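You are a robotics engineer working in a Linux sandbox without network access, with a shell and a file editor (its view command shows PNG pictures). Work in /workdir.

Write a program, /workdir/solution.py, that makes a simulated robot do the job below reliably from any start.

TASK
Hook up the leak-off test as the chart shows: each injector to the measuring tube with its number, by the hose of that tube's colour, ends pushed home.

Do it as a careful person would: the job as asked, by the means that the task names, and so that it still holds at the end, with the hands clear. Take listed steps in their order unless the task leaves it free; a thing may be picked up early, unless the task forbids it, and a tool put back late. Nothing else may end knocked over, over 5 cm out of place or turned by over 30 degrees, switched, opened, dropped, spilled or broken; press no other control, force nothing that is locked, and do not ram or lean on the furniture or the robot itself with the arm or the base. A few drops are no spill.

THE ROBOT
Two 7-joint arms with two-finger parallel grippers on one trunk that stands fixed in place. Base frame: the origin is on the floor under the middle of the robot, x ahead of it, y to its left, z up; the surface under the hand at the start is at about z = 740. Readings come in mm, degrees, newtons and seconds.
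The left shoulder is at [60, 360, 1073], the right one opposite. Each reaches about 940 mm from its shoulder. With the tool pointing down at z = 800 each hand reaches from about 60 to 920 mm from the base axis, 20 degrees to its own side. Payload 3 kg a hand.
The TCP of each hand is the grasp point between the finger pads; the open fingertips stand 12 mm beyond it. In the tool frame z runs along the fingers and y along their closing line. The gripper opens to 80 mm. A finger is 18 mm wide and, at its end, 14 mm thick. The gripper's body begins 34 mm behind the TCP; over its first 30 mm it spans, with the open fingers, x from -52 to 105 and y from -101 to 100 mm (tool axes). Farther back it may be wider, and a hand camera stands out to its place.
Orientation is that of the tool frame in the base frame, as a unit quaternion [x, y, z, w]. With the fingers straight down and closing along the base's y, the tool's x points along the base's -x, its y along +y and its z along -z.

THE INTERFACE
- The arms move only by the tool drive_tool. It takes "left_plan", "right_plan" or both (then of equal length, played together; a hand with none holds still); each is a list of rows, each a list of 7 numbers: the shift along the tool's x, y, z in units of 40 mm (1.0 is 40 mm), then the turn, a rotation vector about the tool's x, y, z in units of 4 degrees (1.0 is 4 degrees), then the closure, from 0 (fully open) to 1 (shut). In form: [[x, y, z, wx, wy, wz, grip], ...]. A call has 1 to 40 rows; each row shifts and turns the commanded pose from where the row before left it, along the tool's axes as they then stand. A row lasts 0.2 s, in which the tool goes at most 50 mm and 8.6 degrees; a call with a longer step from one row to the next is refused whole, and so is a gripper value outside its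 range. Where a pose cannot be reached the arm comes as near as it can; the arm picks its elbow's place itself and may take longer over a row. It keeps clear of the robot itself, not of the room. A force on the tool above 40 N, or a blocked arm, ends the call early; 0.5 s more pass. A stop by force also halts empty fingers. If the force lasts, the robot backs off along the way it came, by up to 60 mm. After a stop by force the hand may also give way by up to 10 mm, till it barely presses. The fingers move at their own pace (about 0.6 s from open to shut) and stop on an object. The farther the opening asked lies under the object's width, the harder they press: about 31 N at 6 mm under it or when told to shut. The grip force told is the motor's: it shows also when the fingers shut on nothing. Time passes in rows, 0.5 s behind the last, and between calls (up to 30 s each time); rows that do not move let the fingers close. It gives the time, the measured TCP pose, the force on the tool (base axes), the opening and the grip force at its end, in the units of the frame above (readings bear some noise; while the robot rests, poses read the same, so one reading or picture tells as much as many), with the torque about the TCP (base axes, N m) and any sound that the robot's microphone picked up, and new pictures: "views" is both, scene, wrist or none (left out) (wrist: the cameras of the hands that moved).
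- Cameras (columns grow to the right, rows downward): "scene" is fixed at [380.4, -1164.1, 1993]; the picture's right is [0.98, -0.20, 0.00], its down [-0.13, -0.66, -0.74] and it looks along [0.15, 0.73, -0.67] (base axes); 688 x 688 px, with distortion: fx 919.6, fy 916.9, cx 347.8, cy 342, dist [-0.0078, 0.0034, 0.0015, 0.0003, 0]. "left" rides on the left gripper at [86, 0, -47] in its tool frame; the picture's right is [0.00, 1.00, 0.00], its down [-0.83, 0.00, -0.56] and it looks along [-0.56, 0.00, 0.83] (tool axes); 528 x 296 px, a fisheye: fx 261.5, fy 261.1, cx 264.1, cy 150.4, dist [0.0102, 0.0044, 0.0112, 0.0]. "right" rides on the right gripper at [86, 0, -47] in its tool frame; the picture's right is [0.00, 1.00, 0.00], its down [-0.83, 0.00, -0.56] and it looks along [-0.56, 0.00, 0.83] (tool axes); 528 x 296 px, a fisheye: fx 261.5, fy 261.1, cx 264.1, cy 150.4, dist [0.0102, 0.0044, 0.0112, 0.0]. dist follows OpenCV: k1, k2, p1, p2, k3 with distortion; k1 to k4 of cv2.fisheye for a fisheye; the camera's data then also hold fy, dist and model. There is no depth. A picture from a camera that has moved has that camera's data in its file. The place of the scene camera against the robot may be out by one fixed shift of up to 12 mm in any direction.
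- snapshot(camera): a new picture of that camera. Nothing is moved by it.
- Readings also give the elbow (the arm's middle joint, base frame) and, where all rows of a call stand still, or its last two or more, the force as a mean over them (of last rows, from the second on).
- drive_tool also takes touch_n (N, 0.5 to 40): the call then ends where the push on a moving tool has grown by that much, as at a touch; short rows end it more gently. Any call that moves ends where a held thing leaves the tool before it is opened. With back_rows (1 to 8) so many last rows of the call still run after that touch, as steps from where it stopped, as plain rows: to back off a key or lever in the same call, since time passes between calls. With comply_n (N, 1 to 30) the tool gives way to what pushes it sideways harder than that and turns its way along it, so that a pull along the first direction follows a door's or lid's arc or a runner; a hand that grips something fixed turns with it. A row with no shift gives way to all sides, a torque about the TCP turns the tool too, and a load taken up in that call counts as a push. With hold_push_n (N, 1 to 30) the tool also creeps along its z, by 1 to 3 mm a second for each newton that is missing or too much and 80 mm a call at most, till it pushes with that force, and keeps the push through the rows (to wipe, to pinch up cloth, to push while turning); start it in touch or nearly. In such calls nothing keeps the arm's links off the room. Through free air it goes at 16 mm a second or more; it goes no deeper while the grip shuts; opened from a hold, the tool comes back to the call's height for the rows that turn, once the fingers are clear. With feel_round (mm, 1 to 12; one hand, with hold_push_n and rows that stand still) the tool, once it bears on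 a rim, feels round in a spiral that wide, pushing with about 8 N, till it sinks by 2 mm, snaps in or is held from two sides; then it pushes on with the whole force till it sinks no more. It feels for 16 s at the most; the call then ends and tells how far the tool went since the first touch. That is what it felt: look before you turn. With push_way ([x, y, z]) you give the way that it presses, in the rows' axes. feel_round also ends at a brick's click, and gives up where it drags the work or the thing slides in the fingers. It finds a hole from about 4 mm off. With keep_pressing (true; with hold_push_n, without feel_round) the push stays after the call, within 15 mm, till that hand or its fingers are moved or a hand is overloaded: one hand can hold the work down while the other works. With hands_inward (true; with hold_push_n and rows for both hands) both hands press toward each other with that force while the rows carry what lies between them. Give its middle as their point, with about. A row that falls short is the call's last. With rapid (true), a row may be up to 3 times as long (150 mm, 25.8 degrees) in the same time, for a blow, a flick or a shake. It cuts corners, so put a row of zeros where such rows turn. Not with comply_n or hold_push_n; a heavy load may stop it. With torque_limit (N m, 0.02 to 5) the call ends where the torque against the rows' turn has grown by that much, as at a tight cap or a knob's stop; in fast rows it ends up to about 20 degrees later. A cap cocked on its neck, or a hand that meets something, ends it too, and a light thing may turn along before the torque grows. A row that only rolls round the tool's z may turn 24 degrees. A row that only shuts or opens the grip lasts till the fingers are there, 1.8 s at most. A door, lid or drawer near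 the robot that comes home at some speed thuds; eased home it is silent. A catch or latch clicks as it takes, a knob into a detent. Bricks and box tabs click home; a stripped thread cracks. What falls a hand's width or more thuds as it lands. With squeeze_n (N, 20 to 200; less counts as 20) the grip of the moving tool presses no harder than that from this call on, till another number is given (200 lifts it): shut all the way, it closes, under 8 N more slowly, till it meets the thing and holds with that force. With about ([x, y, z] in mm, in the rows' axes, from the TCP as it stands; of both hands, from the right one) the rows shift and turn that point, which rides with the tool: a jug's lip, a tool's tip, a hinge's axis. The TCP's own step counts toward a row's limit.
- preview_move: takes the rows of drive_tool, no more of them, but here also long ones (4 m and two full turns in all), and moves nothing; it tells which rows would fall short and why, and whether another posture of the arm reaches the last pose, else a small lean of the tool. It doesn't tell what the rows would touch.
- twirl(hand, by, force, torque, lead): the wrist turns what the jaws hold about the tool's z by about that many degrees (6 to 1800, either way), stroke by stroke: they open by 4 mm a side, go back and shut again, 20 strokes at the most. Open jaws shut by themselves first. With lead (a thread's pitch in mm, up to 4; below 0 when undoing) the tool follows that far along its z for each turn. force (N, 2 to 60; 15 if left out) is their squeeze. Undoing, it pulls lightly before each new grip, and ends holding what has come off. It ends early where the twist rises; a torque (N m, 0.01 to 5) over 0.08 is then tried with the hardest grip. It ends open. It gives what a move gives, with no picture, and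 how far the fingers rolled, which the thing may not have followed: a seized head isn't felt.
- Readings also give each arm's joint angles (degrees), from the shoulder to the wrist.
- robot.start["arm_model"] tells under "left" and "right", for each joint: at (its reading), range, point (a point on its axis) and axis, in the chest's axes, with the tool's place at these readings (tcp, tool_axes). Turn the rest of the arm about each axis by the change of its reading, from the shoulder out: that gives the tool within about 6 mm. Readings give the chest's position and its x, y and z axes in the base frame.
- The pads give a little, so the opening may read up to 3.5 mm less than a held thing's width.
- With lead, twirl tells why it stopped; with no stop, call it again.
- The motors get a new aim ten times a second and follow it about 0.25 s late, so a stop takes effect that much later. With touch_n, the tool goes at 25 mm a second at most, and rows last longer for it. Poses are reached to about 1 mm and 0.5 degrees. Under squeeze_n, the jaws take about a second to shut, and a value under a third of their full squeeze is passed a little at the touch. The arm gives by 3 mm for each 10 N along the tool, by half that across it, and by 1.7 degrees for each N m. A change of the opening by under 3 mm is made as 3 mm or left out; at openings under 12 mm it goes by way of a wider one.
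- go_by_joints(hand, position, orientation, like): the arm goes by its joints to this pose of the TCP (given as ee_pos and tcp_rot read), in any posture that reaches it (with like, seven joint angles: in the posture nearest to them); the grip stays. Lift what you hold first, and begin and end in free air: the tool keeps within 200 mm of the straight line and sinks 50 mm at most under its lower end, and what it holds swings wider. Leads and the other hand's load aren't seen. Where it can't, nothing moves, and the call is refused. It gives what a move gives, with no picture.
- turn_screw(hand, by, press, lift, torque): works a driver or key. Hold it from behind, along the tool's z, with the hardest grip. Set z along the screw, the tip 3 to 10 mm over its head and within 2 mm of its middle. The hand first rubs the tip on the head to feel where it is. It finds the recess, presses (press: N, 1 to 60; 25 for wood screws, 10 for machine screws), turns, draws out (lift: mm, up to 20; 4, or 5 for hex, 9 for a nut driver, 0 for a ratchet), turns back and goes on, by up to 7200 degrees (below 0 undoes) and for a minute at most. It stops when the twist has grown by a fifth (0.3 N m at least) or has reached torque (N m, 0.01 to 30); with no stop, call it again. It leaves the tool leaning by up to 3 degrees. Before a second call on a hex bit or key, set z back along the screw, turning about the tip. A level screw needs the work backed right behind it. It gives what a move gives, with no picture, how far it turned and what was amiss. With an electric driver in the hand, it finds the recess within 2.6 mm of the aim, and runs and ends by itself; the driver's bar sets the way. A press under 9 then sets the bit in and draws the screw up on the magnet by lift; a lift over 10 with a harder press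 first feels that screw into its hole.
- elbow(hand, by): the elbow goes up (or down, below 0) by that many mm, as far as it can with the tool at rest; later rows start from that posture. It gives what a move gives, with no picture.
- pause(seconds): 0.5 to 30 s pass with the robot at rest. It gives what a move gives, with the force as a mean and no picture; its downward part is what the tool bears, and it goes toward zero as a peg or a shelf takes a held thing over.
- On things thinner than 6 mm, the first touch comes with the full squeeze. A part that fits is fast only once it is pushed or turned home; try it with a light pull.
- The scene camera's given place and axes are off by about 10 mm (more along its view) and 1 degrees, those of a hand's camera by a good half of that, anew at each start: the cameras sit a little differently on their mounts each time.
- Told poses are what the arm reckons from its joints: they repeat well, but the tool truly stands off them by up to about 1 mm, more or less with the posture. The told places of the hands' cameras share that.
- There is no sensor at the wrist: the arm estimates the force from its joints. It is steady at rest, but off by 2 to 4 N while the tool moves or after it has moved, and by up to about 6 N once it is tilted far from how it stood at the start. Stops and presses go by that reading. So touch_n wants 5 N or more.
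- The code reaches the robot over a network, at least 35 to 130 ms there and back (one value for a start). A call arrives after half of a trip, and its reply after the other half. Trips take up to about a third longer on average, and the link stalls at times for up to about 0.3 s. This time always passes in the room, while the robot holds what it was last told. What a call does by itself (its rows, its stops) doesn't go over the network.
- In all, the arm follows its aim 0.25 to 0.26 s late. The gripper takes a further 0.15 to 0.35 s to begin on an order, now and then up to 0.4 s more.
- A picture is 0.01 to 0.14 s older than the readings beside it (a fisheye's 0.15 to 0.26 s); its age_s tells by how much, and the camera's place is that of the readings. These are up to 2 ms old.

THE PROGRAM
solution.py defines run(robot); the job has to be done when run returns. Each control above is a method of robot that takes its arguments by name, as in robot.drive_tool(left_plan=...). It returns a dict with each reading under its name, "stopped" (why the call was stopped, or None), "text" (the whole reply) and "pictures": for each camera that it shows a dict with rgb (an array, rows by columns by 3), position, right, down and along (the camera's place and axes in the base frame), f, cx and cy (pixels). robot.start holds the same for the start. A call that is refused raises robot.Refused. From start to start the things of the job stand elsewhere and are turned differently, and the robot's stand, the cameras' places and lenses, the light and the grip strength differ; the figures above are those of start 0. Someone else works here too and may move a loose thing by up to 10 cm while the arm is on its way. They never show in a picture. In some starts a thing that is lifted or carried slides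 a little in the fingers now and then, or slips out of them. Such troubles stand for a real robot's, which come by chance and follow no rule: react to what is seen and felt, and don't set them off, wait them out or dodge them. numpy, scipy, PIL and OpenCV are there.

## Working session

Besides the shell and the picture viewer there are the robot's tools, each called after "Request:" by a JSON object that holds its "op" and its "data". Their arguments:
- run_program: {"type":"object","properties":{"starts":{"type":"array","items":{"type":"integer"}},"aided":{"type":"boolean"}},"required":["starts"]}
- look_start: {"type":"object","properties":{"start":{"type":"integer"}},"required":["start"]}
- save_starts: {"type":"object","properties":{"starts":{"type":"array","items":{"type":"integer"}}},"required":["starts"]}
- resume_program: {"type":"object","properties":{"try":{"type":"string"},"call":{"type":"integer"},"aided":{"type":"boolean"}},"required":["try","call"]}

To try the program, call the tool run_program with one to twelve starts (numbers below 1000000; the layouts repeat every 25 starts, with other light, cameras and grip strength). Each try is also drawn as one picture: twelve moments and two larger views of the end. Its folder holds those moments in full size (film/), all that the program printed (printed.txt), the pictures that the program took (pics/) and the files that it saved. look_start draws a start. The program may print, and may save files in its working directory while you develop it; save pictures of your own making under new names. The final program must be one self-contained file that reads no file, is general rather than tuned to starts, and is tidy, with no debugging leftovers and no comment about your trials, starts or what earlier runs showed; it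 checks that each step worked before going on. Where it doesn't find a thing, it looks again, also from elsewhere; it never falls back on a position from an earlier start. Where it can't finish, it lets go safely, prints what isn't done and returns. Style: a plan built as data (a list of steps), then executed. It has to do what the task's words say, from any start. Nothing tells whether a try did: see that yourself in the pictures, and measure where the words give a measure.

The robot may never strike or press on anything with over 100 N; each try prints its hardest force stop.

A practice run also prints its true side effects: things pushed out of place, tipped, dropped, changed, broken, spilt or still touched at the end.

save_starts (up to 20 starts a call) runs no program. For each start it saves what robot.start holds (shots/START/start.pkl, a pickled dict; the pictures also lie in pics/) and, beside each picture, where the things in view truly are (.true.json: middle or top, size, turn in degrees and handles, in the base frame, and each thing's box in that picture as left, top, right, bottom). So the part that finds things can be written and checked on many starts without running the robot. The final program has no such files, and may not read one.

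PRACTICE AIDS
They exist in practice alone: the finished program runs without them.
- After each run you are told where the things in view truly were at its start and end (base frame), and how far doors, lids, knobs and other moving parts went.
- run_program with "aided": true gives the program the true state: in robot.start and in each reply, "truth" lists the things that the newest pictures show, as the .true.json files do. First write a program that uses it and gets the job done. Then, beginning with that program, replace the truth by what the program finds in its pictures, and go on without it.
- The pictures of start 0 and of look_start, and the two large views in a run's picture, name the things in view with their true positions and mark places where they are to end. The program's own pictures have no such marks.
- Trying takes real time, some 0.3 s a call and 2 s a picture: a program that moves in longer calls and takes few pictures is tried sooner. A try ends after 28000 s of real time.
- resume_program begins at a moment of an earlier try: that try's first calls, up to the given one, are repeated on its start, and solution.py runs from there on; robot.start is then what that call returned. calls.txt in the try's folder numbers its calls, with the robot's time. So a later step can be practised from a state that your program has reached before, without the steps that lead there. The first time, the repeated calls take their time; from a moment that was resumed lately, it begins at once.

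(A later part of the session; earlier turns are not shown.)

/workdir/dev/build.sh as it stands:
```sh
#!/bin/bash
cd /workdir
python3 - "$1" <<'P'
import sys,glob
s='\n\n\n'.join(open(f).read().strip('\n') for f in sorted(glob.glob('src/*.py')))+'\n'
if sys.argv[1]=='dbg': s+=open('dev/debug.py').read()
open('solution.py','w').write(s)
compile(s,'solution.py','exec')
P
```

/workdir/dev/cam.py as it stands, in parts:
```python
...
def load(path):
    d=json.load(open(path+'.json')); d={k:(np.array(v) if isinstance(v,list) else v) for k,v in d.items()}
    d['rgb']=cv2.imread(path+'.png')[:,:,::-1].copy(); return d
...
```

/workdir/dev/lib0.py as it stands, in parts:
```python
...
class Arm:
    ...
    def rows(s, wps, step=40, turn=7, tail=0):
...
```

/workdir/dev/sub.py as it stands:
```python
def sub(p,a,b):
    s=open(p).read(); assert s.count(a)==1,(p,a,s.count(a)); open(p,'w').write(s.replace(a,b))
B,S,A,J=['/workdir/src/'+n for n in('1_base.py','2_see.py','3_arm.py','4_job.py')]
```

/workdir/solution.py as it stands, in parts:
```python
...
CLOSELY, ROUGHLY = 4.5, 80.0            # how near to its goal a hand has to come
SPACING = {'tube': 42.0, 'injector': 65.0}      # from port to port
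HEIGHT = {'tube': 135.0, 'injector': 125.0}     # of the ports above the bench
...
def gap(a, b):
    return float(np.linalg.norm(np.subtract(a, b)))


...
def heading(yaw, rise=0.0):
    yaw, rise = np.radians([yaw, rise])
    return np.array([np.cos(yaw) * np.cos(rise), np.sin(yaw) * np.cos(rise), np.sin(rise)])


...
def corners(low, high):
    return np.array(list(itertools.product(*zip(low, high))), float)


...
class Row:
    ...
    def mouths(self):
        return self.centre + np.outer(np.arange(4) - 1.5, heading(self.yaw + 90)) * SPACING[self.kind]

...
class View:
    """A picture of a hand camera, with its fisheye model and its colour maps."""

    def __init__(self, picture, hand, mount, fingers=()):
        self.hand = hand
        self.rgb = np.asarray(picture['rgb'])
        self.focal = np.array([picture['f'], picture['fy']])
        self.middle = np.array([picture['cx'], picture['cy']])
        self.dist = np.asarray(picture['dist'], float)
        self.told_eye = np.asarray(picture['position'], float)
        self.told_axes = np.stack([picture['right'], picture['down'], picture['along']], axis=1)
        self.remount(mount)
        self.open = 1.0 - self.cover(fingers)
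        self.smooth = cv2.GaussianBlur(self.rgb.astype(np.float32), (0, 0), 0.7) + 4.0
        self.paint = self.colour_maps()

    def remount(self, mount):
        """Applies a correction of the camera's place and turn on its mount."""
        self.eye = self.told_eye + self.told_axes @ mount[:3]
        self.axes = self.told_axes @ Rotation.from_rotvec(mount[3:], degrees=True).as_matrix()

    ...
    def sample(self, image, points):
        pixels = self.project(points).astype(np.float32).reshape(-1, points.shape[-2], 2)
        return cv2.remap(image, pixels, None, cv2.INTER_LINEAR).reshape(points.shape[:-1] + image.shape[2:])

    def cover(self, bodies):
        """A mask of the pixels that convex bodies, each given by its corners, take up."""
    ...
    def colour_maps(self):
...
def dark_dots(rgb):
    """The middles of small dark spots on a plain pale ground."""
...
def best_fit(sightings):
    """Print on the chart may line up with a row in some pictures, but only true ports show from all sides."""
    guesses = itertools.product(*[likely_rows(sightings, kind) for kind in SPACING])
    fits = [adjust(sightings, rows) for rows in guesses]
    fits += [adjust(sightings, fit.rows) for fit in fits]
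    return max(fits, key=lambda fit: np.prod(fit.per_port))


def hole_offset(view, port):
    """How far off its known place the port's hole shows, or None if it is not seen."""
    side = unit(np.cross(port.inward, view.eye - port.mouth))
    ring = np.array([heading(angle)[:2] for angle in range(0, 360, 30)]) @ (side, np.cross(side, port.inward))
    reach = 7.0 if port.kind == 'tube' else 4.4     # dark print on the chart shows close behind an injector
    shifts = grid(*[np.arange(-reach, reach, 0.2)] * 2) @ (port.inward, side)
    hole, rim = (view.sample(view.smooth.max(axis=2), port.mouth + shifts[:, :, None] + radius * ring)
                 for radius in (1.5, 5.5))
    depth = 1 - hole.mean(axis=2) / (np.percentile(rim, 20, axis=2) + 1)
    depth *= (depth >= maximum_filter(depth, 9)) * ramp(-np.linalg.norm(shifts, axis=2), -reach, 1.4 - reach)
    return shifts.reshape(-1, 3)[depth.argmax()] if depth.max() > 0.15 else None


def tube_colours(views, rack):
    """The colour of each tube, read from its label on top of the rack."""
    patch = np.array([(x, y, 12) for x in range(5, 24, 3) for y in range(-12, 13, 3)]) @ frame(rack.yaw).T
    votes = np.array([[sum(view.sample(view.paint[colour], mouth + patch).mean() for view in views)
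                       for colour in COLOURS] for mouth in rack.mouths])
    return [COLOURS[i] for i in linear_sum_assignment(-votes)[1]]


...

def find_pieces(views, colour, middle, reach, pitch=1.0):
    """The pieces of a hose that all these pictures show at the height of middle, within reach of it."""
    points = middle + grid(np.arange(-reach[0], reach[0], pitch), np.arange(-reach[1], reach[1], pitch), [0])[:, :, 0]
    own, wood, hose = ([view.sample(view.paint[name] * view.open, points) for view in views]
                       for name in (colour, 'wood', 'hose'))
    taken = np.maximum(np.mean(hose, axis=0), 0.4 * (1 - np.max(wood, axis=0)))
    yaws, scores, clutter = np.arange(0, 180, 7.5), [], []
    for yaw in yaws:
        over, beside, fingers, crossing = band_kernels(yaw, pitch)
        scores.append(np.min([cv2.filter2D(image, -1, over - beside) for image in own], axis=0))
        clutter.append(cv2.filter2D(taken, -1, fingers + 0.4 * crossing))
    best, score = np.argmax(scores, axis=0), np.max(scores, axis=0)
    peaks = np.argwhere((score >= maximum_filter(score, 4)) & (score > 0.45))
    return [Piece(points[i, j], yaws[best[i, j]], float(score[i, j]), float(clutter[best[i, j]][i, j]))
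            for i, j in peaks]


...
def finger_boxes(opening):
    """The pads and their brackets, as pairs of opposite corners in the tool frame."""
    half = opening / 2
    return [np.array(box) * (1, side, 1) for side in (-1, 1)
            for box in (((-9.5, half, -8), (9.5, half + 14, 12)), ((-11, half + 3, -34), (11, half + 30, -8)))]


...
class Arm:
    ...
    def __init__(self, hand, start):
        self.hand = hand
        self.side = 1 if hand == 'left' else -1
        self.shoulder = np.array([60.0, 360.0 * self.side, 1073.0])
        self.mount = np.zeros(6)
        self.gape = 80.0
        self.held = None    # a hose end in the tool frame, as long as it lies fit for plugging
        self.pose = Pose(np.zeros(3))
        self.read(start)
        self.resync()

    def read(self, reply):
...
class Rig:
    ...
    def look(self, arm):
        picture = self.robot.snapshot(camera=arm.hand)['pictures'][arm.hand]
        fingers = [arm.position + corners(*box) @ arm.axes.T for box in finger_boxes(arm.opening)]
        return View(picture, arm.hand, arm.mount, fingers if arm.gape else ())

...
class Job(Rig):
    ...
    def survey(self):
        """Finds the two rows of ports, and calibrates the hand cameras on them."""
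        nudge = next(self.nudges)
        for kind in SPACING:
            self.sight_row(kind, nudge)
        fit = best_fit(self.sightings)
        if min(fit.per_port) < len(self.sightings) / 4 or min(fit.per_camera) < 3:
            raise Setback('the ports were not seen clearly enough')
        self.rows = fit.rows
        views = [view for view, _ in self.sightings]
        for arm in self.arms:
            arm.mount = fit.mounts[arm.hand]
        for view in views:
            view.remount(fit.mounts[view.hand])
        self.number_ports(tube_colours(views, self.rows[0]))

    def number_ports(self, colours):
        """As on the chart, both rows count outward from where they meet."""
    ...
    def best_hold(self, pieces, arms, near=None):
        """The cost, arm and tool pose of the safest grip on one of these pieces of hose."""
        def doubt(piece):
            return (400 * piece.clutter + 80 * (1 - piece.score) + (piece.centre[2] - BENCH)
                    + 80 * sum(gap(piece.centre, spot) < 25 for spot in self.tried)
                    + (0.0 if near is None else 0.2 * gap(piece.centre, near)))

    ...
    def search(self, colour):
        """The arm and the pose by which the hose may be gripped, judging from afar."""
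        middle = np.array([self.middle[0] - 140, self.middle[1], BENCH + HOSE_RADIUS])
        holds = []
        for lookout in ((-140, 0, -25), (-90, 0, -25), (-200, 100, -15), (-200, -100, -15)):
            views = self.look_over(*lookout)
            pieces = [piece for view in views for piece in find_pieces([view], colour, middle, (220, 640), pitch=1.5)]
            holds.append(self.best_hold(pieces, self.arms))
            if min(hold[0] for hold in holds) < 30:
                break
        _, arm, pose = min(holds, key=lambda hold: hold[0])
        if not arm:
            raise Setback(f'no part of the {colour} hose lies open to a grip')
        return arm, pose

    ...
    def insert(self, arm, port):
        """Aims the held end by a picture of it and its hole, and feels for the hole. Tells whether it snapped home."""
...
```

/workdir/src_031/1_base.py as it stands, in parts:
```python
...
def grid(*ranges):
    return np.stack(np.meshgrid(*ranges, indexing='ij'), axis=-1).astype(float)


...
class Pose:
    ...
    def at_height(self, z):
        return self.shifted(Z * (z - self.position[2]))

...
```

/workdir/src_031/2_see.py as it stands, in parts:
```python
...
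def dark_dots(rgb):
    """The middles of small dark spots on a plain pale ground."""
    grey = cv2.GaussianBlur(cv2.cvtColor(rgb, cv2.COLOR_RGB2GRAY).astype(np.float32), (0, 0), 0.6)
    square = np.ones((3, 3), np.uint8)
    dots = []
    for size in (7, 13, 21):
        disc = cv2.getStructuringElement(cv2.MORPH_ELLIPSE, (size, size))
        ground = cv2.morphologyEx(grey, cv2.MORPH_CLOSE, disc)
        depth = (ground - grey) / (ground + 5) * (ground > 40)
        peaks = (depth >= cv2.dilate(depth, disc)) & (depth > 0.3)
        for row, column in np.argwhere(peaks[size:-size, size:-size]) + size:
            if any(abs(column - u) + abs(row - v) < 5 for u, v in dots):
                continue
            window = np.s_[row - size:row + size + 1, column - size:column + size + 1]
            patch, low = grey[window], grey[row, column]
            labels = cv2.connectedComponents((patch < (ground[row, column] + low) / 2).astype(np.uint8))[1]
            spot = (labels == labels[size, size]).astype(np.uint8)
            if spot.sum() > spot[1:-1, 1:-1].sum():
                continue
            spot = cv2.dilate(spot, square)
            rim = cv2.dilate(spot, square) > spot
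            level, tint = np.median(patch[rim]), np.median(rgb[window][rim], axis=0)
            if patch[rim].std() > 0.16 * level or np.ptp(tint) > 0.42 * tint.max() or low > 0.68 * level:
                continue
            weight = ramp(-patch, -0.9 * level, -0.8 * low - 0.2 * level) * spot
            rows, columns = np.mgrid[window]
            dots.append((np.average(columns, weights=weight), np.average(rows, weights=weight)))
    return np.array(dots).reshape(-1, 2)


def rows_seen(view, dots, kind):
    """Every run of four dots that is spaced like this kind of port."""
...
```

```bash
cd /workdir && export OMP_NUM_THREADS=1 && python3 - <<'P'
exec(open('dev/sub.py').read())
sub(B,'''SPACING = {''','''METAL = np.array([1.025, 1.0, 0.935])   # the tint of the injectors' tops, as the colour maps expect it
CLEAR, FAINT = 0.45, 0.15               # how well a piece of hose has to show to be gripped, or to be looked at
SPACING = {''')
sub(S,"    def __init__(self, picture, hand, mount, fingers=()):","    def __init__(self, picture, hand, mount, gains, fingers):")
sub(S,'''        self.remount(mount)
        self.open = 1.0 - self.cover(fingers)
        self.smooth = cv2.GaussianBlur(self.rgb.astype(np.float32), (0, 0), 0.7) + 4.0
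        self.paint = self.colour_maps()
''','''        self.remount(mount)
        self.balance(gains)
        self.open = 1.0 - self.cover(fingers)

    def balance(self, gains):
        """Applies a correction of the camera's colour cast."""
        self.smooth = cv2.GaussianBlur(np.float32(self.rgb * gains), (0, 0), 0.7) + 4.0
        self.paint = self.colour_maps()
''')
sub(S,'''def hole_offset(''','''def white_balance(views, block):
    """The gains that undo the colour cast of these pictures, judged by the bare metal round the injector ports."""
    rings = block.mouths[:, None] + [6 * heading(angle) for angle in range(0, 360, 30)]
    colours = np.vstack([view.sample(np.float32(view.rgb), rings).reshape(-1, 3) for view in views])
    colours = colours[colours.min(axis=1) > 5]
    return METAL / np.median(colours / colours[:, 1:2], axis=0)


def hole_offset(''')
sub(S,"def find_pieces(views, colour, middle, reach, pitch=1.0):","def find_pieces(views, colour, middle, reach, pitch=1.0, least=CLEAR):")
sub(S,"(score > 0.45))","(score > least))")
sub(A,"        self.mount = np.zeros(6)\n","        self.mount, self.gains = np.zeros(6), np.ones(3)    # the corrections of its camera\n")
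sub(A,"View(picture, arm.hand, arm.mount, fingers","View(picture, arm.hand, arm.mount, arm.gains, fingers")
sub(J,'''        self.rows = fit.rows
        views = [view for view, _ in self.sightings]
        for arm in self.arms:
            arm.mount = fit.mounts[arm.hand]
        for view in views:
            view.remount(fit.mounts[view.hand])
        self.number_ports(tube_colours(views, self.rows[0]))
''','''        rack, block = self.rows = fit.rows
        for arm in self.arms:
            views = [view for view, _ in self.sightings if view.hand == arm.hand]
            arm.mount = fit.mounts[arm.hand]
            for view in views:
                view.remount(arm.mount)
            arm.gains = white_balance(views, block)
            for view in views:
                view.balance(arm.gains)
        self.number_ports(tube_colours([view for view, _ in self.sightings], rack))
''')
sub(J,'''                    + 80 * sum(gap(piece.centre, spot) < 25 for spot in self.tried)
''','''                    + 200 * (piece.score < CLEAR) + 80 * sum(gap(piece.centre, spot) < 25 for spot in self.tried)
''')
sub(J,"find_pieces([view], colour, middle, (220, 640), pitch=1.5)]","find_pieces([view], colour, middle, (220, 640), 1.5, FAINT)]")
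P
dev/build.sh; awk 'length>120' solution.py
cat > dev/t52.py <<'P'
# survey + far search on stored pictures, with the camera made worse
import sys,glob,pickle,numpy as np,json,cv2
sys.path.insert(0,'/workdir')
import solution as S
from PIL import Image
from multiprocessing import Pool
cv2.setNumThreads(1)
R=pickle.load(open('/tmp/surveys.pkl','rb')); FITS=pickle.load(open('/tmp/fits.pkl','rb'))
class Rb: start=pickle.load(open('/workdir/shots/0/start.pkl','rb'))
C=np.array([[0,1,0],[-.829,0,-.559],[-.559,0,.829]]).T
CONDS=dict(plain=(0,0,1,0,0),warm=(.18,-.18,1,0,0),cool=(-.18,.18,1,0,0),green=(-.15,-.15,1,0,0),mag=(.15,.15,1,0,0),dark=(0,0,.6,0,1.5),bright=(0,0,1.35,0,0),blur=(0,0,1,1.0,0),noise=(0,0,1,0,4))
def spoil(p,c,rng):
    r,b,g,bl,n=CONDS[c]; a=p['rgb']*np.exp([r,0,b])*g
    if bl: a=cv2.GaussianBlur(a,(0,0),bl)
    if n: a=a+rng.normal(size=a.shape)*n
    return dict(p,rgb=np.clip(a,0,255).round().astype(np.uint8))
def one(a):
    d,c=a; rng=np.random.default_rng(0)
    job=S.Job(Rb); job.sight_row=lambda *a:None
    for p,h,_ in R[d]:
        v=S.View(spoil(p,c,rng),h,np.zeros(6),np.ones(3),()); job.sightings.append((v,S.dark_dots(v.rgb)))
    try: job.survey()
    except (S.Setback,ValueError) as e:
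        try: f=S.best_fit(job.sightings); e=f'{np.array(f.per_port)} {np.round(f.per_camera,1)}'
        except ValueError: pass
        return f'{d[9:]} {c} SURVEY FAILED {e}'
    err=max(S.gap(r.centre,q[1]) for r,q in zip(job.rows,FITS[d][0]))
    s=f'{d[9:]} {c} err {err:.1f} '+''.join(p.colour[0] for p in job.ports.values())[:4]
    views=[]
    for fn in sorted(glob.glob(d+'/pics/*t.json'),key=lambda f:int(f.split('/')[-1].split('_')[0])):
        p=json.load(open(fn)); h=fn.split('_')[-1][:-5]
        T=np.stack([p['right'],p['down'],p['along']],1)@C.T; pos=np.array(p['position'])-T@(86,0,-47)
        if abs(np.degrees(np.arcsin(T[0,2]))+25)<3 and abs(pos[2]-1000)<15 and len(views)<2:
            p['rgb']=np.array(Image.open(fn[:-5]+'.png').convert('RGB')); arm=getattr(job,h)
            views.append(S.View(spoil(p,c,rng),h,arm.mount,arm.gains,[pos+S.corners(*b)@T.T for b in S.finger_boxes(80)]))
    T=json.load(open(f'shots/{int(d.split("start")[1])%25}/pics/000_scene.true.json')); T=T.get('things',T) if isinstance(T,dict) else T
    hoses={t['name'].split()[0]:np.array(t['corners'],float) for t in T if t['name'].endswith(' hose')}
    middle=np.array([job.middle[0]-140,job.middle[1],742.5])
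    for col in S.COLOURS:
        P=[q for v in views for q in S.find_pieces([v],col,middle,(220,640),1.5,S.FAINT)]
        cost,arm,pose=job.best_hold(P,job.arms)
        H=hoses.get(col); off=-1
        if H is not None and pose: H=np.linspace(H[:-1],H[1:],12).reshape(-1,3); off=np.linalg.norm((H-pose.position)[:,:2],axis=1).min()
        s+=f' | {col[0]} {sum(q.score>S.CLEAR for q in P):3d}/{len(P):3d} {cost:4.0f} off {off:2.0f}'+(' !!' if off>15 or cost>150 else '')
    return s
ds=list(R)[int(sys.argv[2])::int(sys.argv[3])]
for s in Pool(2).imap(one,[(d,c) for c in sys.argv[1].split(',') for d in ds]): print(s,flush=True)
P
timeout 570 python3 dev/t52.py plain 0 1
```

```text
start112 plain err 0.0 rbyg | r 127/150  -48 off 11 | b  18/ 42  -32 off  8 | y 100/219  -47 off  8 | g  77/ 97  -43 off 12
start114 plain err 0.0 rbyg | r  73/ 78  -53 off 15 | b  40/ 61   -5 off 10 | y 104/179  -52 off 16 !! | g  45/ 72  -41 off 10
start115 plain err 0.0 rbyg | r 170/174  -48 off  8 | b  47/ 65  -40 off 32 !! | y  98/178  -46 off 25 !! | g  99/125  -46 off  8
start117 plain err 0.0 rbyg | r 159/166  -52 off 11 | b  80/100  -42 off  6 | y 111/198  -47 off 50 !! | g  67/105  -37 off  2
start118 plain err 0.0 rbyg | r  80/ 87  -51 off 11 | b  47/ 61   15 off  8 | y  58/198  -52 off 46 !! | g  63/ 98  -26 off  6
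start119 plain err 0.0 rbyg | r 106/120  -43 off 10 | b  67/ 80  -19 off  9 | y 104/212  -55 off 10 | g  84/124  -37 off 10
start120 plain err 0.0 rbyg | r 127/133  -49 off  7 | b  64/ 80  -46 off  1 | y  87/217  -54 off 47 !! | g  38/ 91   44 off 11
start123 plain err 0.0 rbyg | r 177/182  -51 off  9 | b  91/107  -38 off  9 | y  56/138  -50 off  4 | g 113/129  -35 off  3
start124 plain err 0.0 rbyg | r 111/117  -51 off  8 | b  57/ 72  -23 off  7 | y 110/192  -50 off  9 | g  88/143  -34 off  4
start126 plain err 0.0 rbyg | r 140/147  -46 off  9 | b  46/ 59    0 off  6 | y  90/221  -45 off 48 !! | g  68/ 92   21 off 15
start200 plain err 0.0 rbyg | r 121/127  -52 off 12 | b  48/ 60  -38 off  7 | y 142/267  -46 off 11 | g  65/107  -16 off 13
start202 plain err 0.0 rbyg | r 159/166  -45 off 11 | b  43/ 55  -37 off 11 | y 129/263  -49 off  8 | g  85/110  -17 off 12
start203 plain err 0.0 rbyg | r 158/166  -54 off 12 | b  58/ 73   44 off  7 | y  79/157  -45 off 34 !! | g  91/143  -50 off  8
start204 plain err 0.0 rbyg | r 135/143  -43 off  8 | b  58/ 81  -33 off 14 | y  69/190  -57 off 49 !! | g  99/130  -42 off 13
start205 plain err 0.0 rbyg | r 169/177  -49 off  9 | b  54/ 64  -28 off 16 !! | y 159/287  -43 off  3 | g  77/130  -22 off  7
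start206 plain err 0.0 rbyg | r 122/134  -50 off 10 | b  61/ 89  -18 off  1 | y  70/166  -45 off 41 !! | g  64/ 93  -40 off 10
start207 plain err 0.0 rbyg | r  98/106  -53 off  9 | b  69/ 83  -48 off  8 | y  64/127  -55 off 47 !! | g 103/167  -48 off  6
start208 plain err 0.0 rbyg | r  94/107  -52 off  4 | b  57/ 70  -34 off  5 | y 142/200  -45 off  5 | g  45/ 80  -37 off 15
start309 plain err 0.0 rbyg | r  65/ 73  -47 off  5 | b  22/ 45  -39 off  8 | y 147/232  -50 off 42 !! | g  84/109  -43 off  6
start310 plain err 0.0 rbyg | r 183/189  -49 off 14 | b  67/104  -40 off 33 !! | y  98/164  -47 off 15 | g 129/170  -47 off 11
start311 plain err 0.0 rbyg | r 129/135  -50 off 12 | b  59/ 79  -27 off 10 | y 115/196  -40 off  9 | g  55/ 75  -21 off 11
start313 plain err 0.0 rbyg | r 115/126  -43 off 18 !! | b  55/ 73  -30 off  6 | y 102/158  -46 off  5 | g  84/102  -30 off  2
start316 plain err 0.0 rbyg | r 112/123  -41 off  9 | b  55/ 66  -46 off 11 | y  90/199  -45 off 45 !! | g  95/136  -47 off  1
start321 plain err 0.0 rbyg | r 157/163  -49 off 10 | b  31/ 46  -25 off 10 | y 146/341  -53 off 49 !! | g  77/147   -4 off  5
start322 plain err 0.0 rbyg | r 134/151  -47 off 24 !! | b  49/ 74  -12 off 12 | y 120/235  -49 off  8 | g  59/ 77   -9 off 11
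start1003 plain err 0.0 rbyg | r 157/166  -55 off 12 | b  57/ 85   58 off  6 | y 100/184  -45 off 38 !! | g 100/148  -50 off  7
start1005 plain err 0.0 rbyg | r 181/187  -49 off 13 | b  37/ 53  -13 off 12 | y 186/311  -40 off  8 | g  53/ 92  -17 off 11
start1006 plain err 0.0 rbyg | r 140/148  -50 off 12 | b  67/ 84  -29 off  0 | y  64/189  -43 off 40 !! | g  72/ 99  -39 off 11
start1008 plain err 0.0 rbyg | r 104/112  -52 off  7 | b  59/ 76  -38 off  7 | y 117/193  -45 off  7 | g  65/103  -43 off 11
start1011 plain err 0.0 rbyg | r  88/115  -49 off 10 | b  29/ 60  211 off  8 !! | y 127/219  -39 off  8 | g  50/ 72  -20 off 10
start1017 plain err 0.0 rbyg | r 140/156  -52 off 11 | b  65/ 79  -34 off 10 | y 104/188  -45 off 49 !! | g  68/ 79  -44 off 11
start1019 plain err 0.0 rbyg | r  79/ 90  -43 off  8 | b  43/ 74    3 off  7 | y  98/198  -53 off 11 | g  80/ 98  -38 off  9
start1022 plain err 0.0 rbyg | r 136/144  -48 off 40 !! | b  68/ 97  -16 off  9 | y 131/234  -50 off  9 | g  73/ 99  -17 off 16 !!
start2003 plain err 0.0 rbyg | r 149/157  -55 off 11 | b  59/ 87   47 off  9 | y  82/153  -44 off 47 !! | g  89/121  -47 off  6
start203 plain err 0.0 rbyg | r 151/158  -54 off 12 | b  56/ 84   41 off  8 | y  96/160  -45 off 49 !! | g  91/137  -46 off  7
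```

```bash
cd /workdir && export OMP_NUM_THREADS=1 && python3 - <<'P'
s=open('dev/t52.py').read()
s=s.replace("    views=[]\n","    views=[]; clean=[]\n")
s=s.replace("    T=json.load(open(f'shots","            clean.append(S.View(p,h,FITS[d][1][h],arm.gains*np.exp([CONDS[c][0],0,CONDS[c][1]]),()))\n    T=json.load(open(f'shots")
a=s.index("        H=hoses.get"); b=s.index("    return s")
s=s[:a]+'''        on=max(v.sample(v.paint[col],pose.at_height(742.5).position+S.grid([-2,0,2],[-2,0,2],[0])[:,:,0]).max() for v in clean) if pose else 0
        s+=f' | {col[0]} {sum(q.score>S.CLEAR for q in P)}/{len(P)} {cost:.0f}'+(' OFF' if on<.4 else '')
'''+s[b:]
s=s.replace("{d[9:]}","{d[14:]}")
open('dev/t52.py','w').write(s)
P
timeout 575 python3 dev/t52.py warm,cool,green,mag,dark,bright,blur,noise 2 7
```

```text
115 warm SURVEY FAILED max() iterable argument is empty
126 warm err 0.0 rbyg | r 142/149 -46 | b 48/61 -1 | y 95/228 -45 | g 69/92 21
207 warm err 0.2 rbyg | r 92/107 -53 | b 48/76 5 | y 68/160 -31 | g 92/103 -49
321 warm SURVEY FAILED max() iterable argument is empty
1017 warm err 0.0 rbyg | r 142/158 -52 | b 65/80 -34 | y 106/191 -45 | g 68/79 -44
115 cool err 0.0 rbyg | r 171/176 -48 | b 47/63 -40 | y 94/176 -46 | g 100/125 -46
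126 cool err 0.0 rbyg | r 139/146 -46 | b 47/61 0 | y 94/218 -45 | g 70/93 21
207 cool err 0.0 rbyg | r 95/104 -53 | b 72/95 8 | y 64/105 -30 | g 106/164 -48
321 cool err 0.0 rbyg | r 161/167 -49 | b 33/48 -27 | y 148/344 -53 | g 76/145 -4
1017 cool err 0.0 rbyg | r 139/154 -52 | b 65/79 -34 | y 106/188 -45 | g 68/79 -44
115 green err 0.0 rbyg | r 170/175 -48 | b 47/63 -40 | y 96/178 -46 | g 99/125 -46
126 green err 0.0 rbyg | r 140/147 -46 | b 46/60 0 | y 97/226 -45 | g 68/91 21
207 green err 0.0 rbyg | r 97/105 -53 | b 69/83 -48 | y 61/123 -55 | g 103/168 -48
321 green err 0.0 rbyg | r 157/163 -49 | b 31/46 -25 | y 144/340 -53 | g 77/146 -4
1017 green err 0.0 rbyg | r 139/155 -52 | b 63/78 -34 | y 106/191 -45 | g 68/79 -44
115 mag err 0.0 rbyg | r 170/174 -48 | b 47/65 -40 | y 96/177 -46 | g 99/124 -46
126 mag err 0.0 rbyg | r 140/147 -46 | b 48/61 -1 | y 94/224 -45 | g 69/93 21
207 mag err 0.0 rbyg | r 91/108 -53 | b 71/87 64 | y 62/116 -30 | g 89/106 -48
321 mag err 0.0 rbyg | r 167/170 -49 | b 24/43 -14 | y 143/344 -48 | g 77/101 -3
1017 mag err 0.0 rbyg | r 141/157 -52 | b 65/79 -34 | y 105/191 -45 | g 68/79 -44
115 dark err 0.0 rbyg | r 175/181 -48 | b 44/63 -39 | y 91/154 -44 | g 92/123 -43
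126 dark err 0.0 rbyg | r 132/142 -46 | b 47/62 0 | y 94/209 -43 | g 67/91 21
207 dark err 0.0 rbyg | r 97/106 -53 | b 66/86 -47 | y 63/117 -55 | g 103/164 -48
321 dark err 0.0 rbyg | r 161/166 -49 | b 28/45 -21 | y 134/311 -52 | g 76/139 -2
1017 dark err 0.0 rbyg | r 139/165 -52 | b 61/79 -33 | y 104/176 -44 | g 63/76 -42
115 bright err 0.0 rbyg | r 177/180 -48 | b 47/63 -38 | y 101/204 -46 | g 83/123 -47
126 bright err 0.0 rbyg | r 139/146 -46 | b 49/61 -2 | y 108/235 -45 | g 68/91 23
207 bright err 0.0 rbyg | r 95/101 -53 | b 70/85 40 | y 62/151 -50 | g 104/167 -48
321 bright err 0.1 rbyg | r 158/164 -47 | b 22/43 -9 | y 176/400 -53 | g 75/114 3
1017 bright err 0.1 rbyg | r 140/158 -52 | b 64/83 -32 | y 124/210 -45 | g 68/80 -45
115 blur err 0.1 rbyg | r 164/171 -47 | b 38/55 -16 | y 96/210 -43 | g 66/112 -32
126 blur err 0.3 rbyg | r 98/126 -44 | b 25/55 27 | y 87/206 -41 | g 46/74 37
207 blur err 0.1 rbyg | r 92/97 -52 | b 36/59 -19 | y 55/151 -54 | g 83/120 -34
321 blur err 0.0 rbyg | r 131/151 -47 | b 14/32 204 | y 135/315 -50 | g 19/89 13
1017 blur err 0.2 rbyg | r 106/145 -51 | b 36/64 -12 | y 94/236 -43 | g 49/68 -27
115 noise err 0.0 rbyg | r 175/184 -48 | b 46/67 -40 | y 94/200 -45 | g 94/127 -44
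126 noise err 0.0 rbyg | r 131/145 -46 | b 50/67 -2 | y 103/235 -44 | g 72/94 20
207 noise err 0.0 rbyg | r 98/105 -53 | b 68/89 -48 | y 67/136 -55 | g 104/164 -48
321 noise err 0.0 rbyg | r 164/167 -49 | b 32/50 -23 | y 131/308 -52 | g 80/138 -3
1017 noise err 0.0 rbyg | r 138/157 -52 | b 65/83 -35 | y 104/196 -44 | g 62/82 -42
```

```bash
cd /workdir && export OMP_NUM_THREADS=1 && python3 - <<'P'
exec(open('dev/sub.py').read())
sub(S,"    square = np.ones((3, 3), np.uint8)\n","    white = np.percentile(rgb, 98, axis=(0, 1)) + 1\n    square = np.ones((3, 3), np.uint8)\n")
sub(S,"np.median(rgb[window][rim], axis=0)\n","np.median(rgb[window][rim], axis=0) / white\n")
s=open('dev/t52.py').read()
s=s.replace("    views=[]; clean=[]\n","    if len(sys.argv)>4:\n        f=S.best_fit(job.sightings); return s+f' {min(f.per_port)} {min(f.per_camera):.1f} '+str([len({v for v,dd in job.sightings for r in S.rows_seen(v,dd,q.kind) if S.gap(r.centre,q.centre)<10}) for q in job.rows])\n    views=[]; clean=[]\n")
s=s.replace("print(s,flush=True)","print(s,flush=True,end='; ' if len(sys.argv)>4 else '\\n')")
open('dev/t52.py','w').write(s)
P
dev/build.sh; timeout 575 python3 dev/t52.py plain,warm 0 1 s
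```

```text
112 plain err 0.0 rbyg 6 5.9 [11, 6]; 114 plain err 0.0 rbyg 8 5.6 [11, 7]; 115 plain err 0.0 rbyg 9 6.0 [11, 6]; 117 plain err 0.0 rbyg 7 5.9 [10, 7]; 118 plain err 0.0 rbyg 8 5.6 [10, 7]; 119 plain err 0.0 rbyg 7 4.8 [11, 7]; 120 plain err 0.0 rbyg 7 5.5 [11, 7]; 123 plain err 0.0 rbyg 9 6.1 [9, 7]; 124 plain err 0.0 rbyg 8 6.1 [10, 8]; 126 plain err 0.0 rbyg 7 4.8 [9, 8]; 200 plain err 0.0 rbyg 7 6.1 [11, 7]; 202 plain err 0.0 rbyg 9 6.1 [9, 8]; 203 plain err 0.0 rbyg 4 5.2 [9, 4]; 204 plain err 0.0 rbyg 7 5.5 [10, 6]; 205 plain err 0.0 rbyg 7 5.4 [10, 7]; 206 plain err 0.0 rbyg 8 5.8 [9, 7]; 207 plain err 0.0 rbyg 8 6.1 [9, 7]; 208 plain err 0.0 rbyg 6 6.1 [10, 5]; 309 plain err 0.0 rbyg 7 6.0 [10, 7]; 310 plain err 0.0 rbyg 8 6.4 [10, 8]; 311 plain err 0.0 rbyg 8 5.3 [9, 7]; 313 plain err 0.0 rbyg 8 6.1 [10, 8]; 316 plain err 0.0 rbyg 9 6.3 [9, 8]; 321 plain err 0.0 rbyg 7 5.8 [11, 7]; 322 plain err 0.0 rbyg 7 5.4 [11, 7]; 1003 plain err 0.0 rbyg 6 5.8 [10, 5]; 1005 plain err 0.2 rbyg 7 5.8 [11, 6]; 1006 plain err 0.0 rbyg 8 5.8 [9, 7]; 1008 plain err 0.0 rbyg 9 6.1 [10, 8]; 1011 plain err 0.0 rbyg 7 5.5 [10, 6]; 1017 plain err 0.0 rbyg 8 5.7 [9, 8]; 1019 plain err 0.0 rbyg 8 5.6 [11, 8]; 1022 plain err 0.0 rbyg 8 5.6 [11, 8]; 2003 plain err 0.0 rbyg 7 5.3 [10, 6]; 203 plain err 0.0 rbyg 5 5.6 [10, 5]; 112 warm err 0.0 rbyg 6 5.9 [11, 6]; 114 warm err 0.0 rbyg 8 5.6 [11, 7]; 115 warm err 0.0 rbyg 9 6.0 [11, 6]; 117 warm err 0.0 rbyg 7 5.9 [10, 7]; 118 warm err 0.0 rbyg 8 5.6 [10, 7]; 119 warm err 0.0 rbyg 7 4.8 [11, 7]; 120 warm err 0.0 rbyg 7 5.5 [11, 7]; 123 warm err 0.0 rbyg 9 6.1 [9, 7]; 124 warm err 0.0 rbyg 8 6.2 [10, 8]; 126 warm err 0.0 rbyg 7 4.8 [9, 8]; 200 warm err 0.0 rbyg 7 6.1 [11, 7]; 202 warm err 0.0 rbyg 9 6.2 [9, 8]; 203 warm err 0.0 rbyg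 4 5.0 [9, 4]; 204 warm err 0.0 rbyg 7 5.5 [10, 6]; 205 warm err 0.0 rbyg 7 5.4 [10, 7]; 206 warm err 0.0 rbyg 8 5.8 [9, 7]; 207 warm err 0.0 rbyg 8 6.1 [9, 7]; 208 warm err 0.0 rbyg 6 6.1 [10, 5]; 309 warm err 0.0 rbyg 7 6.0 [10, 7]; 310 warm err 0.0 rbyg 8 6.4 [10, 8]; 311 warm err 0.0 rbyg 8 5.3 [9, 7]; 313 warm err 0.0 rbyg 8 6.2 [10, 8]; 316 warm err 0.0 rbyg 9 6.3 [9, 8]; 321 warm err 0.0 rbyg 7 5.8 [11, 7]; 322 warm err 0.0 rbyg 7 5.6 [11, 7]; 1003 warm err 0.0 rbyg 6 5.8 [10, 5]; 1005 warm err 0.2 rbyg 7 5.5 [11, 6]; 1006 warm err 0.0 rbyg 8 5.8 [9, 7]; 1008 warm err 0.1 rbyg 9 6.2 [10, 8]; 1011 warm err 0.0 rbyg 7 5.3 [10, 5]; 1017 warm err 0.0 rbyg 8 5.7 [9, 8]; 1019 warm err 0.0 rbyg 7 5.6 [11, 7]; 1022 warm err 0.0 rbyg 8 5.6 [11, 8]; 2003 warm err 0.0 rbyg 7 5.3 [10, 6]; 203 warm err 0.0 rbyg 5 5.6 [10, 5]; 
```

```bash
cd /workdir && export OMP_NUM_THREADS=1 && timeout 575 python3 dev/t52.py cool,dark,bright,blur,noise 0 3 s
```

```text
112 cool err 0.0 rbyg 6 5.9 [11, 6]; 117 cool err 0.0 rbyg 7 5.9 [10, 7]; 120 cool err 0.0 rbyg 7 5.5 [11, 7]; 126 cool err 0.0 rbyg 7 4.8 [9, 8]; 203 cool err 0.0 rbyg 4 5.2 [9, 4]; 206 cool err 0.0 rbyg 8 5.8 [9, 7]; 309 cool err 0.0 rbyg 7 6.0 [10, 7]; 313 cool err 0.0 rbyg 8 6.1 [10, 8]; 322 cool err 0.0 rbyg 7 5.4 [11, 7]; 1006 cool err 0.0 rbyg 8 5.8 [9, 7]; 1017 cool err 0.0 rbyg 8 5.7 [9, 8]; 2003 cool err 0.0 rbyg 7 5.3 [10, 6]; 112 dark err 0.1 rbyg 6 5.9 [11, 6]; 117 dark err 0.0 rbyg 7 5.9 [10, 7]; 120 dark err 0.0 rbyg 7 5.5 [11, 7]; 126 dark err 0.0 rbyg 7 4.8 [9, 8]; 203 dark err 0.0 rbyg 4 5.2 [9, 4]; 206 dark err 0.0 rbyg 8 5.8 [9, 7]; 309 dark err 0.1 rbyg 7 6.0 [10, 7]; 313 dark err 0.0 rbyg 8 6.1 [10, 8]; 322 dark err 0.0 rbyg 7 5.6 [11, 7]; 1006 dark err 0.0 rbyg 8 5.8 [9, 7]; 1017 dark err 0.0 rbyg 8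 5.7 [9, 8]; 2003 dark err 0.0 rbyg 7 5.5 [10, 6]; 112 bright err 0.0 rbyg 6 5.8 [11, 6]; 117 bright err 0.0 rbyg 7 5.9 [10, 7]; 120 bright err 0.0 rbyg 7 5.5 [11, 7]; 126 bright err 0.0 rbyg 7 4.8 [9, 8]; 203 bright err 0.2 rbyg 4 5.0 [9, 4]; 206 bright err 0.0 rbyg 8 5.8 [9, 7]; 309 bright err 0.0 rbyg 7 6.0 [10, 7]; 313 bright err 0.0 rbyg 8 6.1 [10, 8]; 322 bright err 0.0 rbyg 7 5.4 [11, 7]; 1006 bright err 0.0 rbyg 8 6.0 [9, 7]; 1017 bright err 0.1 rbyg 8 5.6 [9, 8]; 2003 bright err 0.0 rbyg 7 5.3 [10, 6]; 112 blur err 0.1 rbyg 6 5.1 [11, 5]; 117 blur err 0.0 rbyg 5 5.0 [10, 5]; 120 blur err 0.1 rbyg 7 4.9 [10, 7]; 126 blur err 0.3 rbyg 7 4.4 [9, 6]; 203 blur SURVEY FAILED [ 9 10 11 11  9  8  6  3] [4.8 4.8]; 206 blur err 0.1 rbyg 6 5.3 [9, 5]; 309 blur err 0.2 rbyg 4 5.2 [10, 3]; 313 blur err 0.1 rbyg 4 5.1 [9, 3]; 322 blur err 0.1 rbyg 4 4.6 [10, 3]; 1006 blur err 0.0 rbyg 6 5.5 [9, 6]; 1017 blur err 0.2 rbyg 5 4.8 [9, 3]; 2003 blur SURVEY FAILED [ 9  9 10 12 10  8  8  3] [5.  4.9]; 112 noise err 0.0 rbyg 6 5.9 [11, 6]; 117 noise err 0.0 rbyg 7 5.9 [10, 7]; 120 noise err 0.0 rbyg 7 5.4 [11, 7]; 126 noise err 0.0 rbyg 7 4.8 [9, 8]; 203 noise err 0.0 rbyg 4 5.2 [9, 4]; 206 noise err 0.0 rbyg 8 5.8 [9, 7]; 309 noise err 0.0 rbyg 7 6.0 [10, 7]; 313 noise err 0.0 rbyg 8 6.1 [10, 8]; 322 noise err 0.0 rbyg 7 5.4 [11, 7]; 1006 noise err 0.0 rbyg 8 5.8 [9, 7]; 1017 noise err 0.0 rbyg 8 5.7 [9, 8]; 2003 noise err 0.0 rbyg 6 5.5 [10, 6]; 
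```

```bash
cd /workdir && python3 - <<'P'
exec(open('dev/sub.py').read())
sub(J,"min(fit.per_port) < len(self.sightings) / 4","min(fit.per_port) < 2 + len(self.sightings) / 10")
P
dev/build.sh; awk 'length>120' solution.py; rm -rf src_032; cp -r src src_032; OMP_NUM_THREADS=1 python3 dev/t52.py plain 26 50; sed -n '/^class Job/,/def number_ports/p' solution.py
```

```text
1005 plain err 0.2 rbyg | r 174/183 -49 | b 35/53 -14 | y 186/301 -40 | g 53/92 -17
class Job(Rig):
    def __init__(self, robot):
        super().__init__(robot)
        self.rows, self.ports, self.middle = [], {}, None
        self.sightings = []     # pictures of the kit, each with the dark dots in it
        self.nudges = itertools.cycle((0, 40, -40))     # each survey looks from other places
        self.tried = []         # places on the bench where a grip was tried
        self.misses = 0         # attempts in a row at taking a dangling end
        self.inspected = True   # whether the plugged ends were looked at since the last one went in

    def stand_aside(self, *arms):
        """Takes these hands to their own sides, high above the bench."""
        rests = {arm: arm.facing(690, 560, 1030, 0, 45) for arm in arms}
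        self.move({arm: arm.over_to(rest) for arm, rest in rests.items()}, tolerance=ROUGHLY)
        for arm, rest in rests.items():
            if abs(arm.swivel) > 25:
                self.go_upright(arm, rest)

    # ---- the kit

    def arm_for(self, kind):
        return self.right if kind == 'tube' else self.left

    def sight_row(self, kind, nudge):
        """Looks about for a row of ports, and then at it from all sides."""
        arm = self.arm_for(kind)

        def sight(position, yaw, pitch):
            pose = Pose(position + nudge * Y, yaw, pitch)
            if arm.slack(pose) > 0:
                view = self.look_from(arm, arm.over_to(pose))
                self.sightings.append((view, dark_dots(view.rgb)))

        self.stand_aside(self.other(arm))
        for x, aside, z, pitch in ((650, 50, 990, 10), (650, -50, 990, 10), (690, 0, 960, 20), (660, 130, 970, 15),
                                   (660, -130, 970, 15), (600, 0, 1000, 25), (720, 0, 1000, 5)):
            sight((x, 140 * arm.side + aside, z), 0, pitch)
            rows = likely_rows(self.sightings, kind)
            if rows:
                break
        else:
            raise Setback(f'the {kind} ports were not found')
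        middle = np.mean([row.centre for row in rows if gap(row.centre, rows[0].centre) < 90], axis=0) * (1, 1, 0)
        for x, aside, z, yaw, pitch in ((-75, -60, 960, 35, 15), (-70, 0, 935, 0, 30), (-75, 60, 960, -35, 15),
                                        (-70, 0, 1000, 0, -15), (-150, 0, 950, 0, 5),
                                        (-90, -110 * arm.side, 965, -20 * arm.side, 18)):
            sight(middle + (x, aside, z), yaw, pitch)

    def survey(self):
        """Finds the two rows of ports, and calibrates the hand cameras on them."""
        nudge = next(self.nudges)
        for kind in SPACING:
            self.sight_row(kind, nudge)
        fit = best_fit(self.sightings)
        if min(fit.per_port) < 2 + len(self.sightings) / 10 or min(fit.per_camera) < 3:
            raise Setback('the ports were not seen clearly enough')
        rack, block = self.rows = fit.rows
        for arm in self.arms:
            views = [view for view, _ in self.sightings if view.hand == arm.hand]
            arm.mount = fit.mounts[arm.hand]
            for view in views:
                view.remount(arm.mount)
            arm.gains = white_balance(views, block)
            for view in views:
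                view.balance(arm.gains)
        self.number_ports(tube_colours([view for view, _ in self.sightings], rack))

    def number_ports(self, colours):
```

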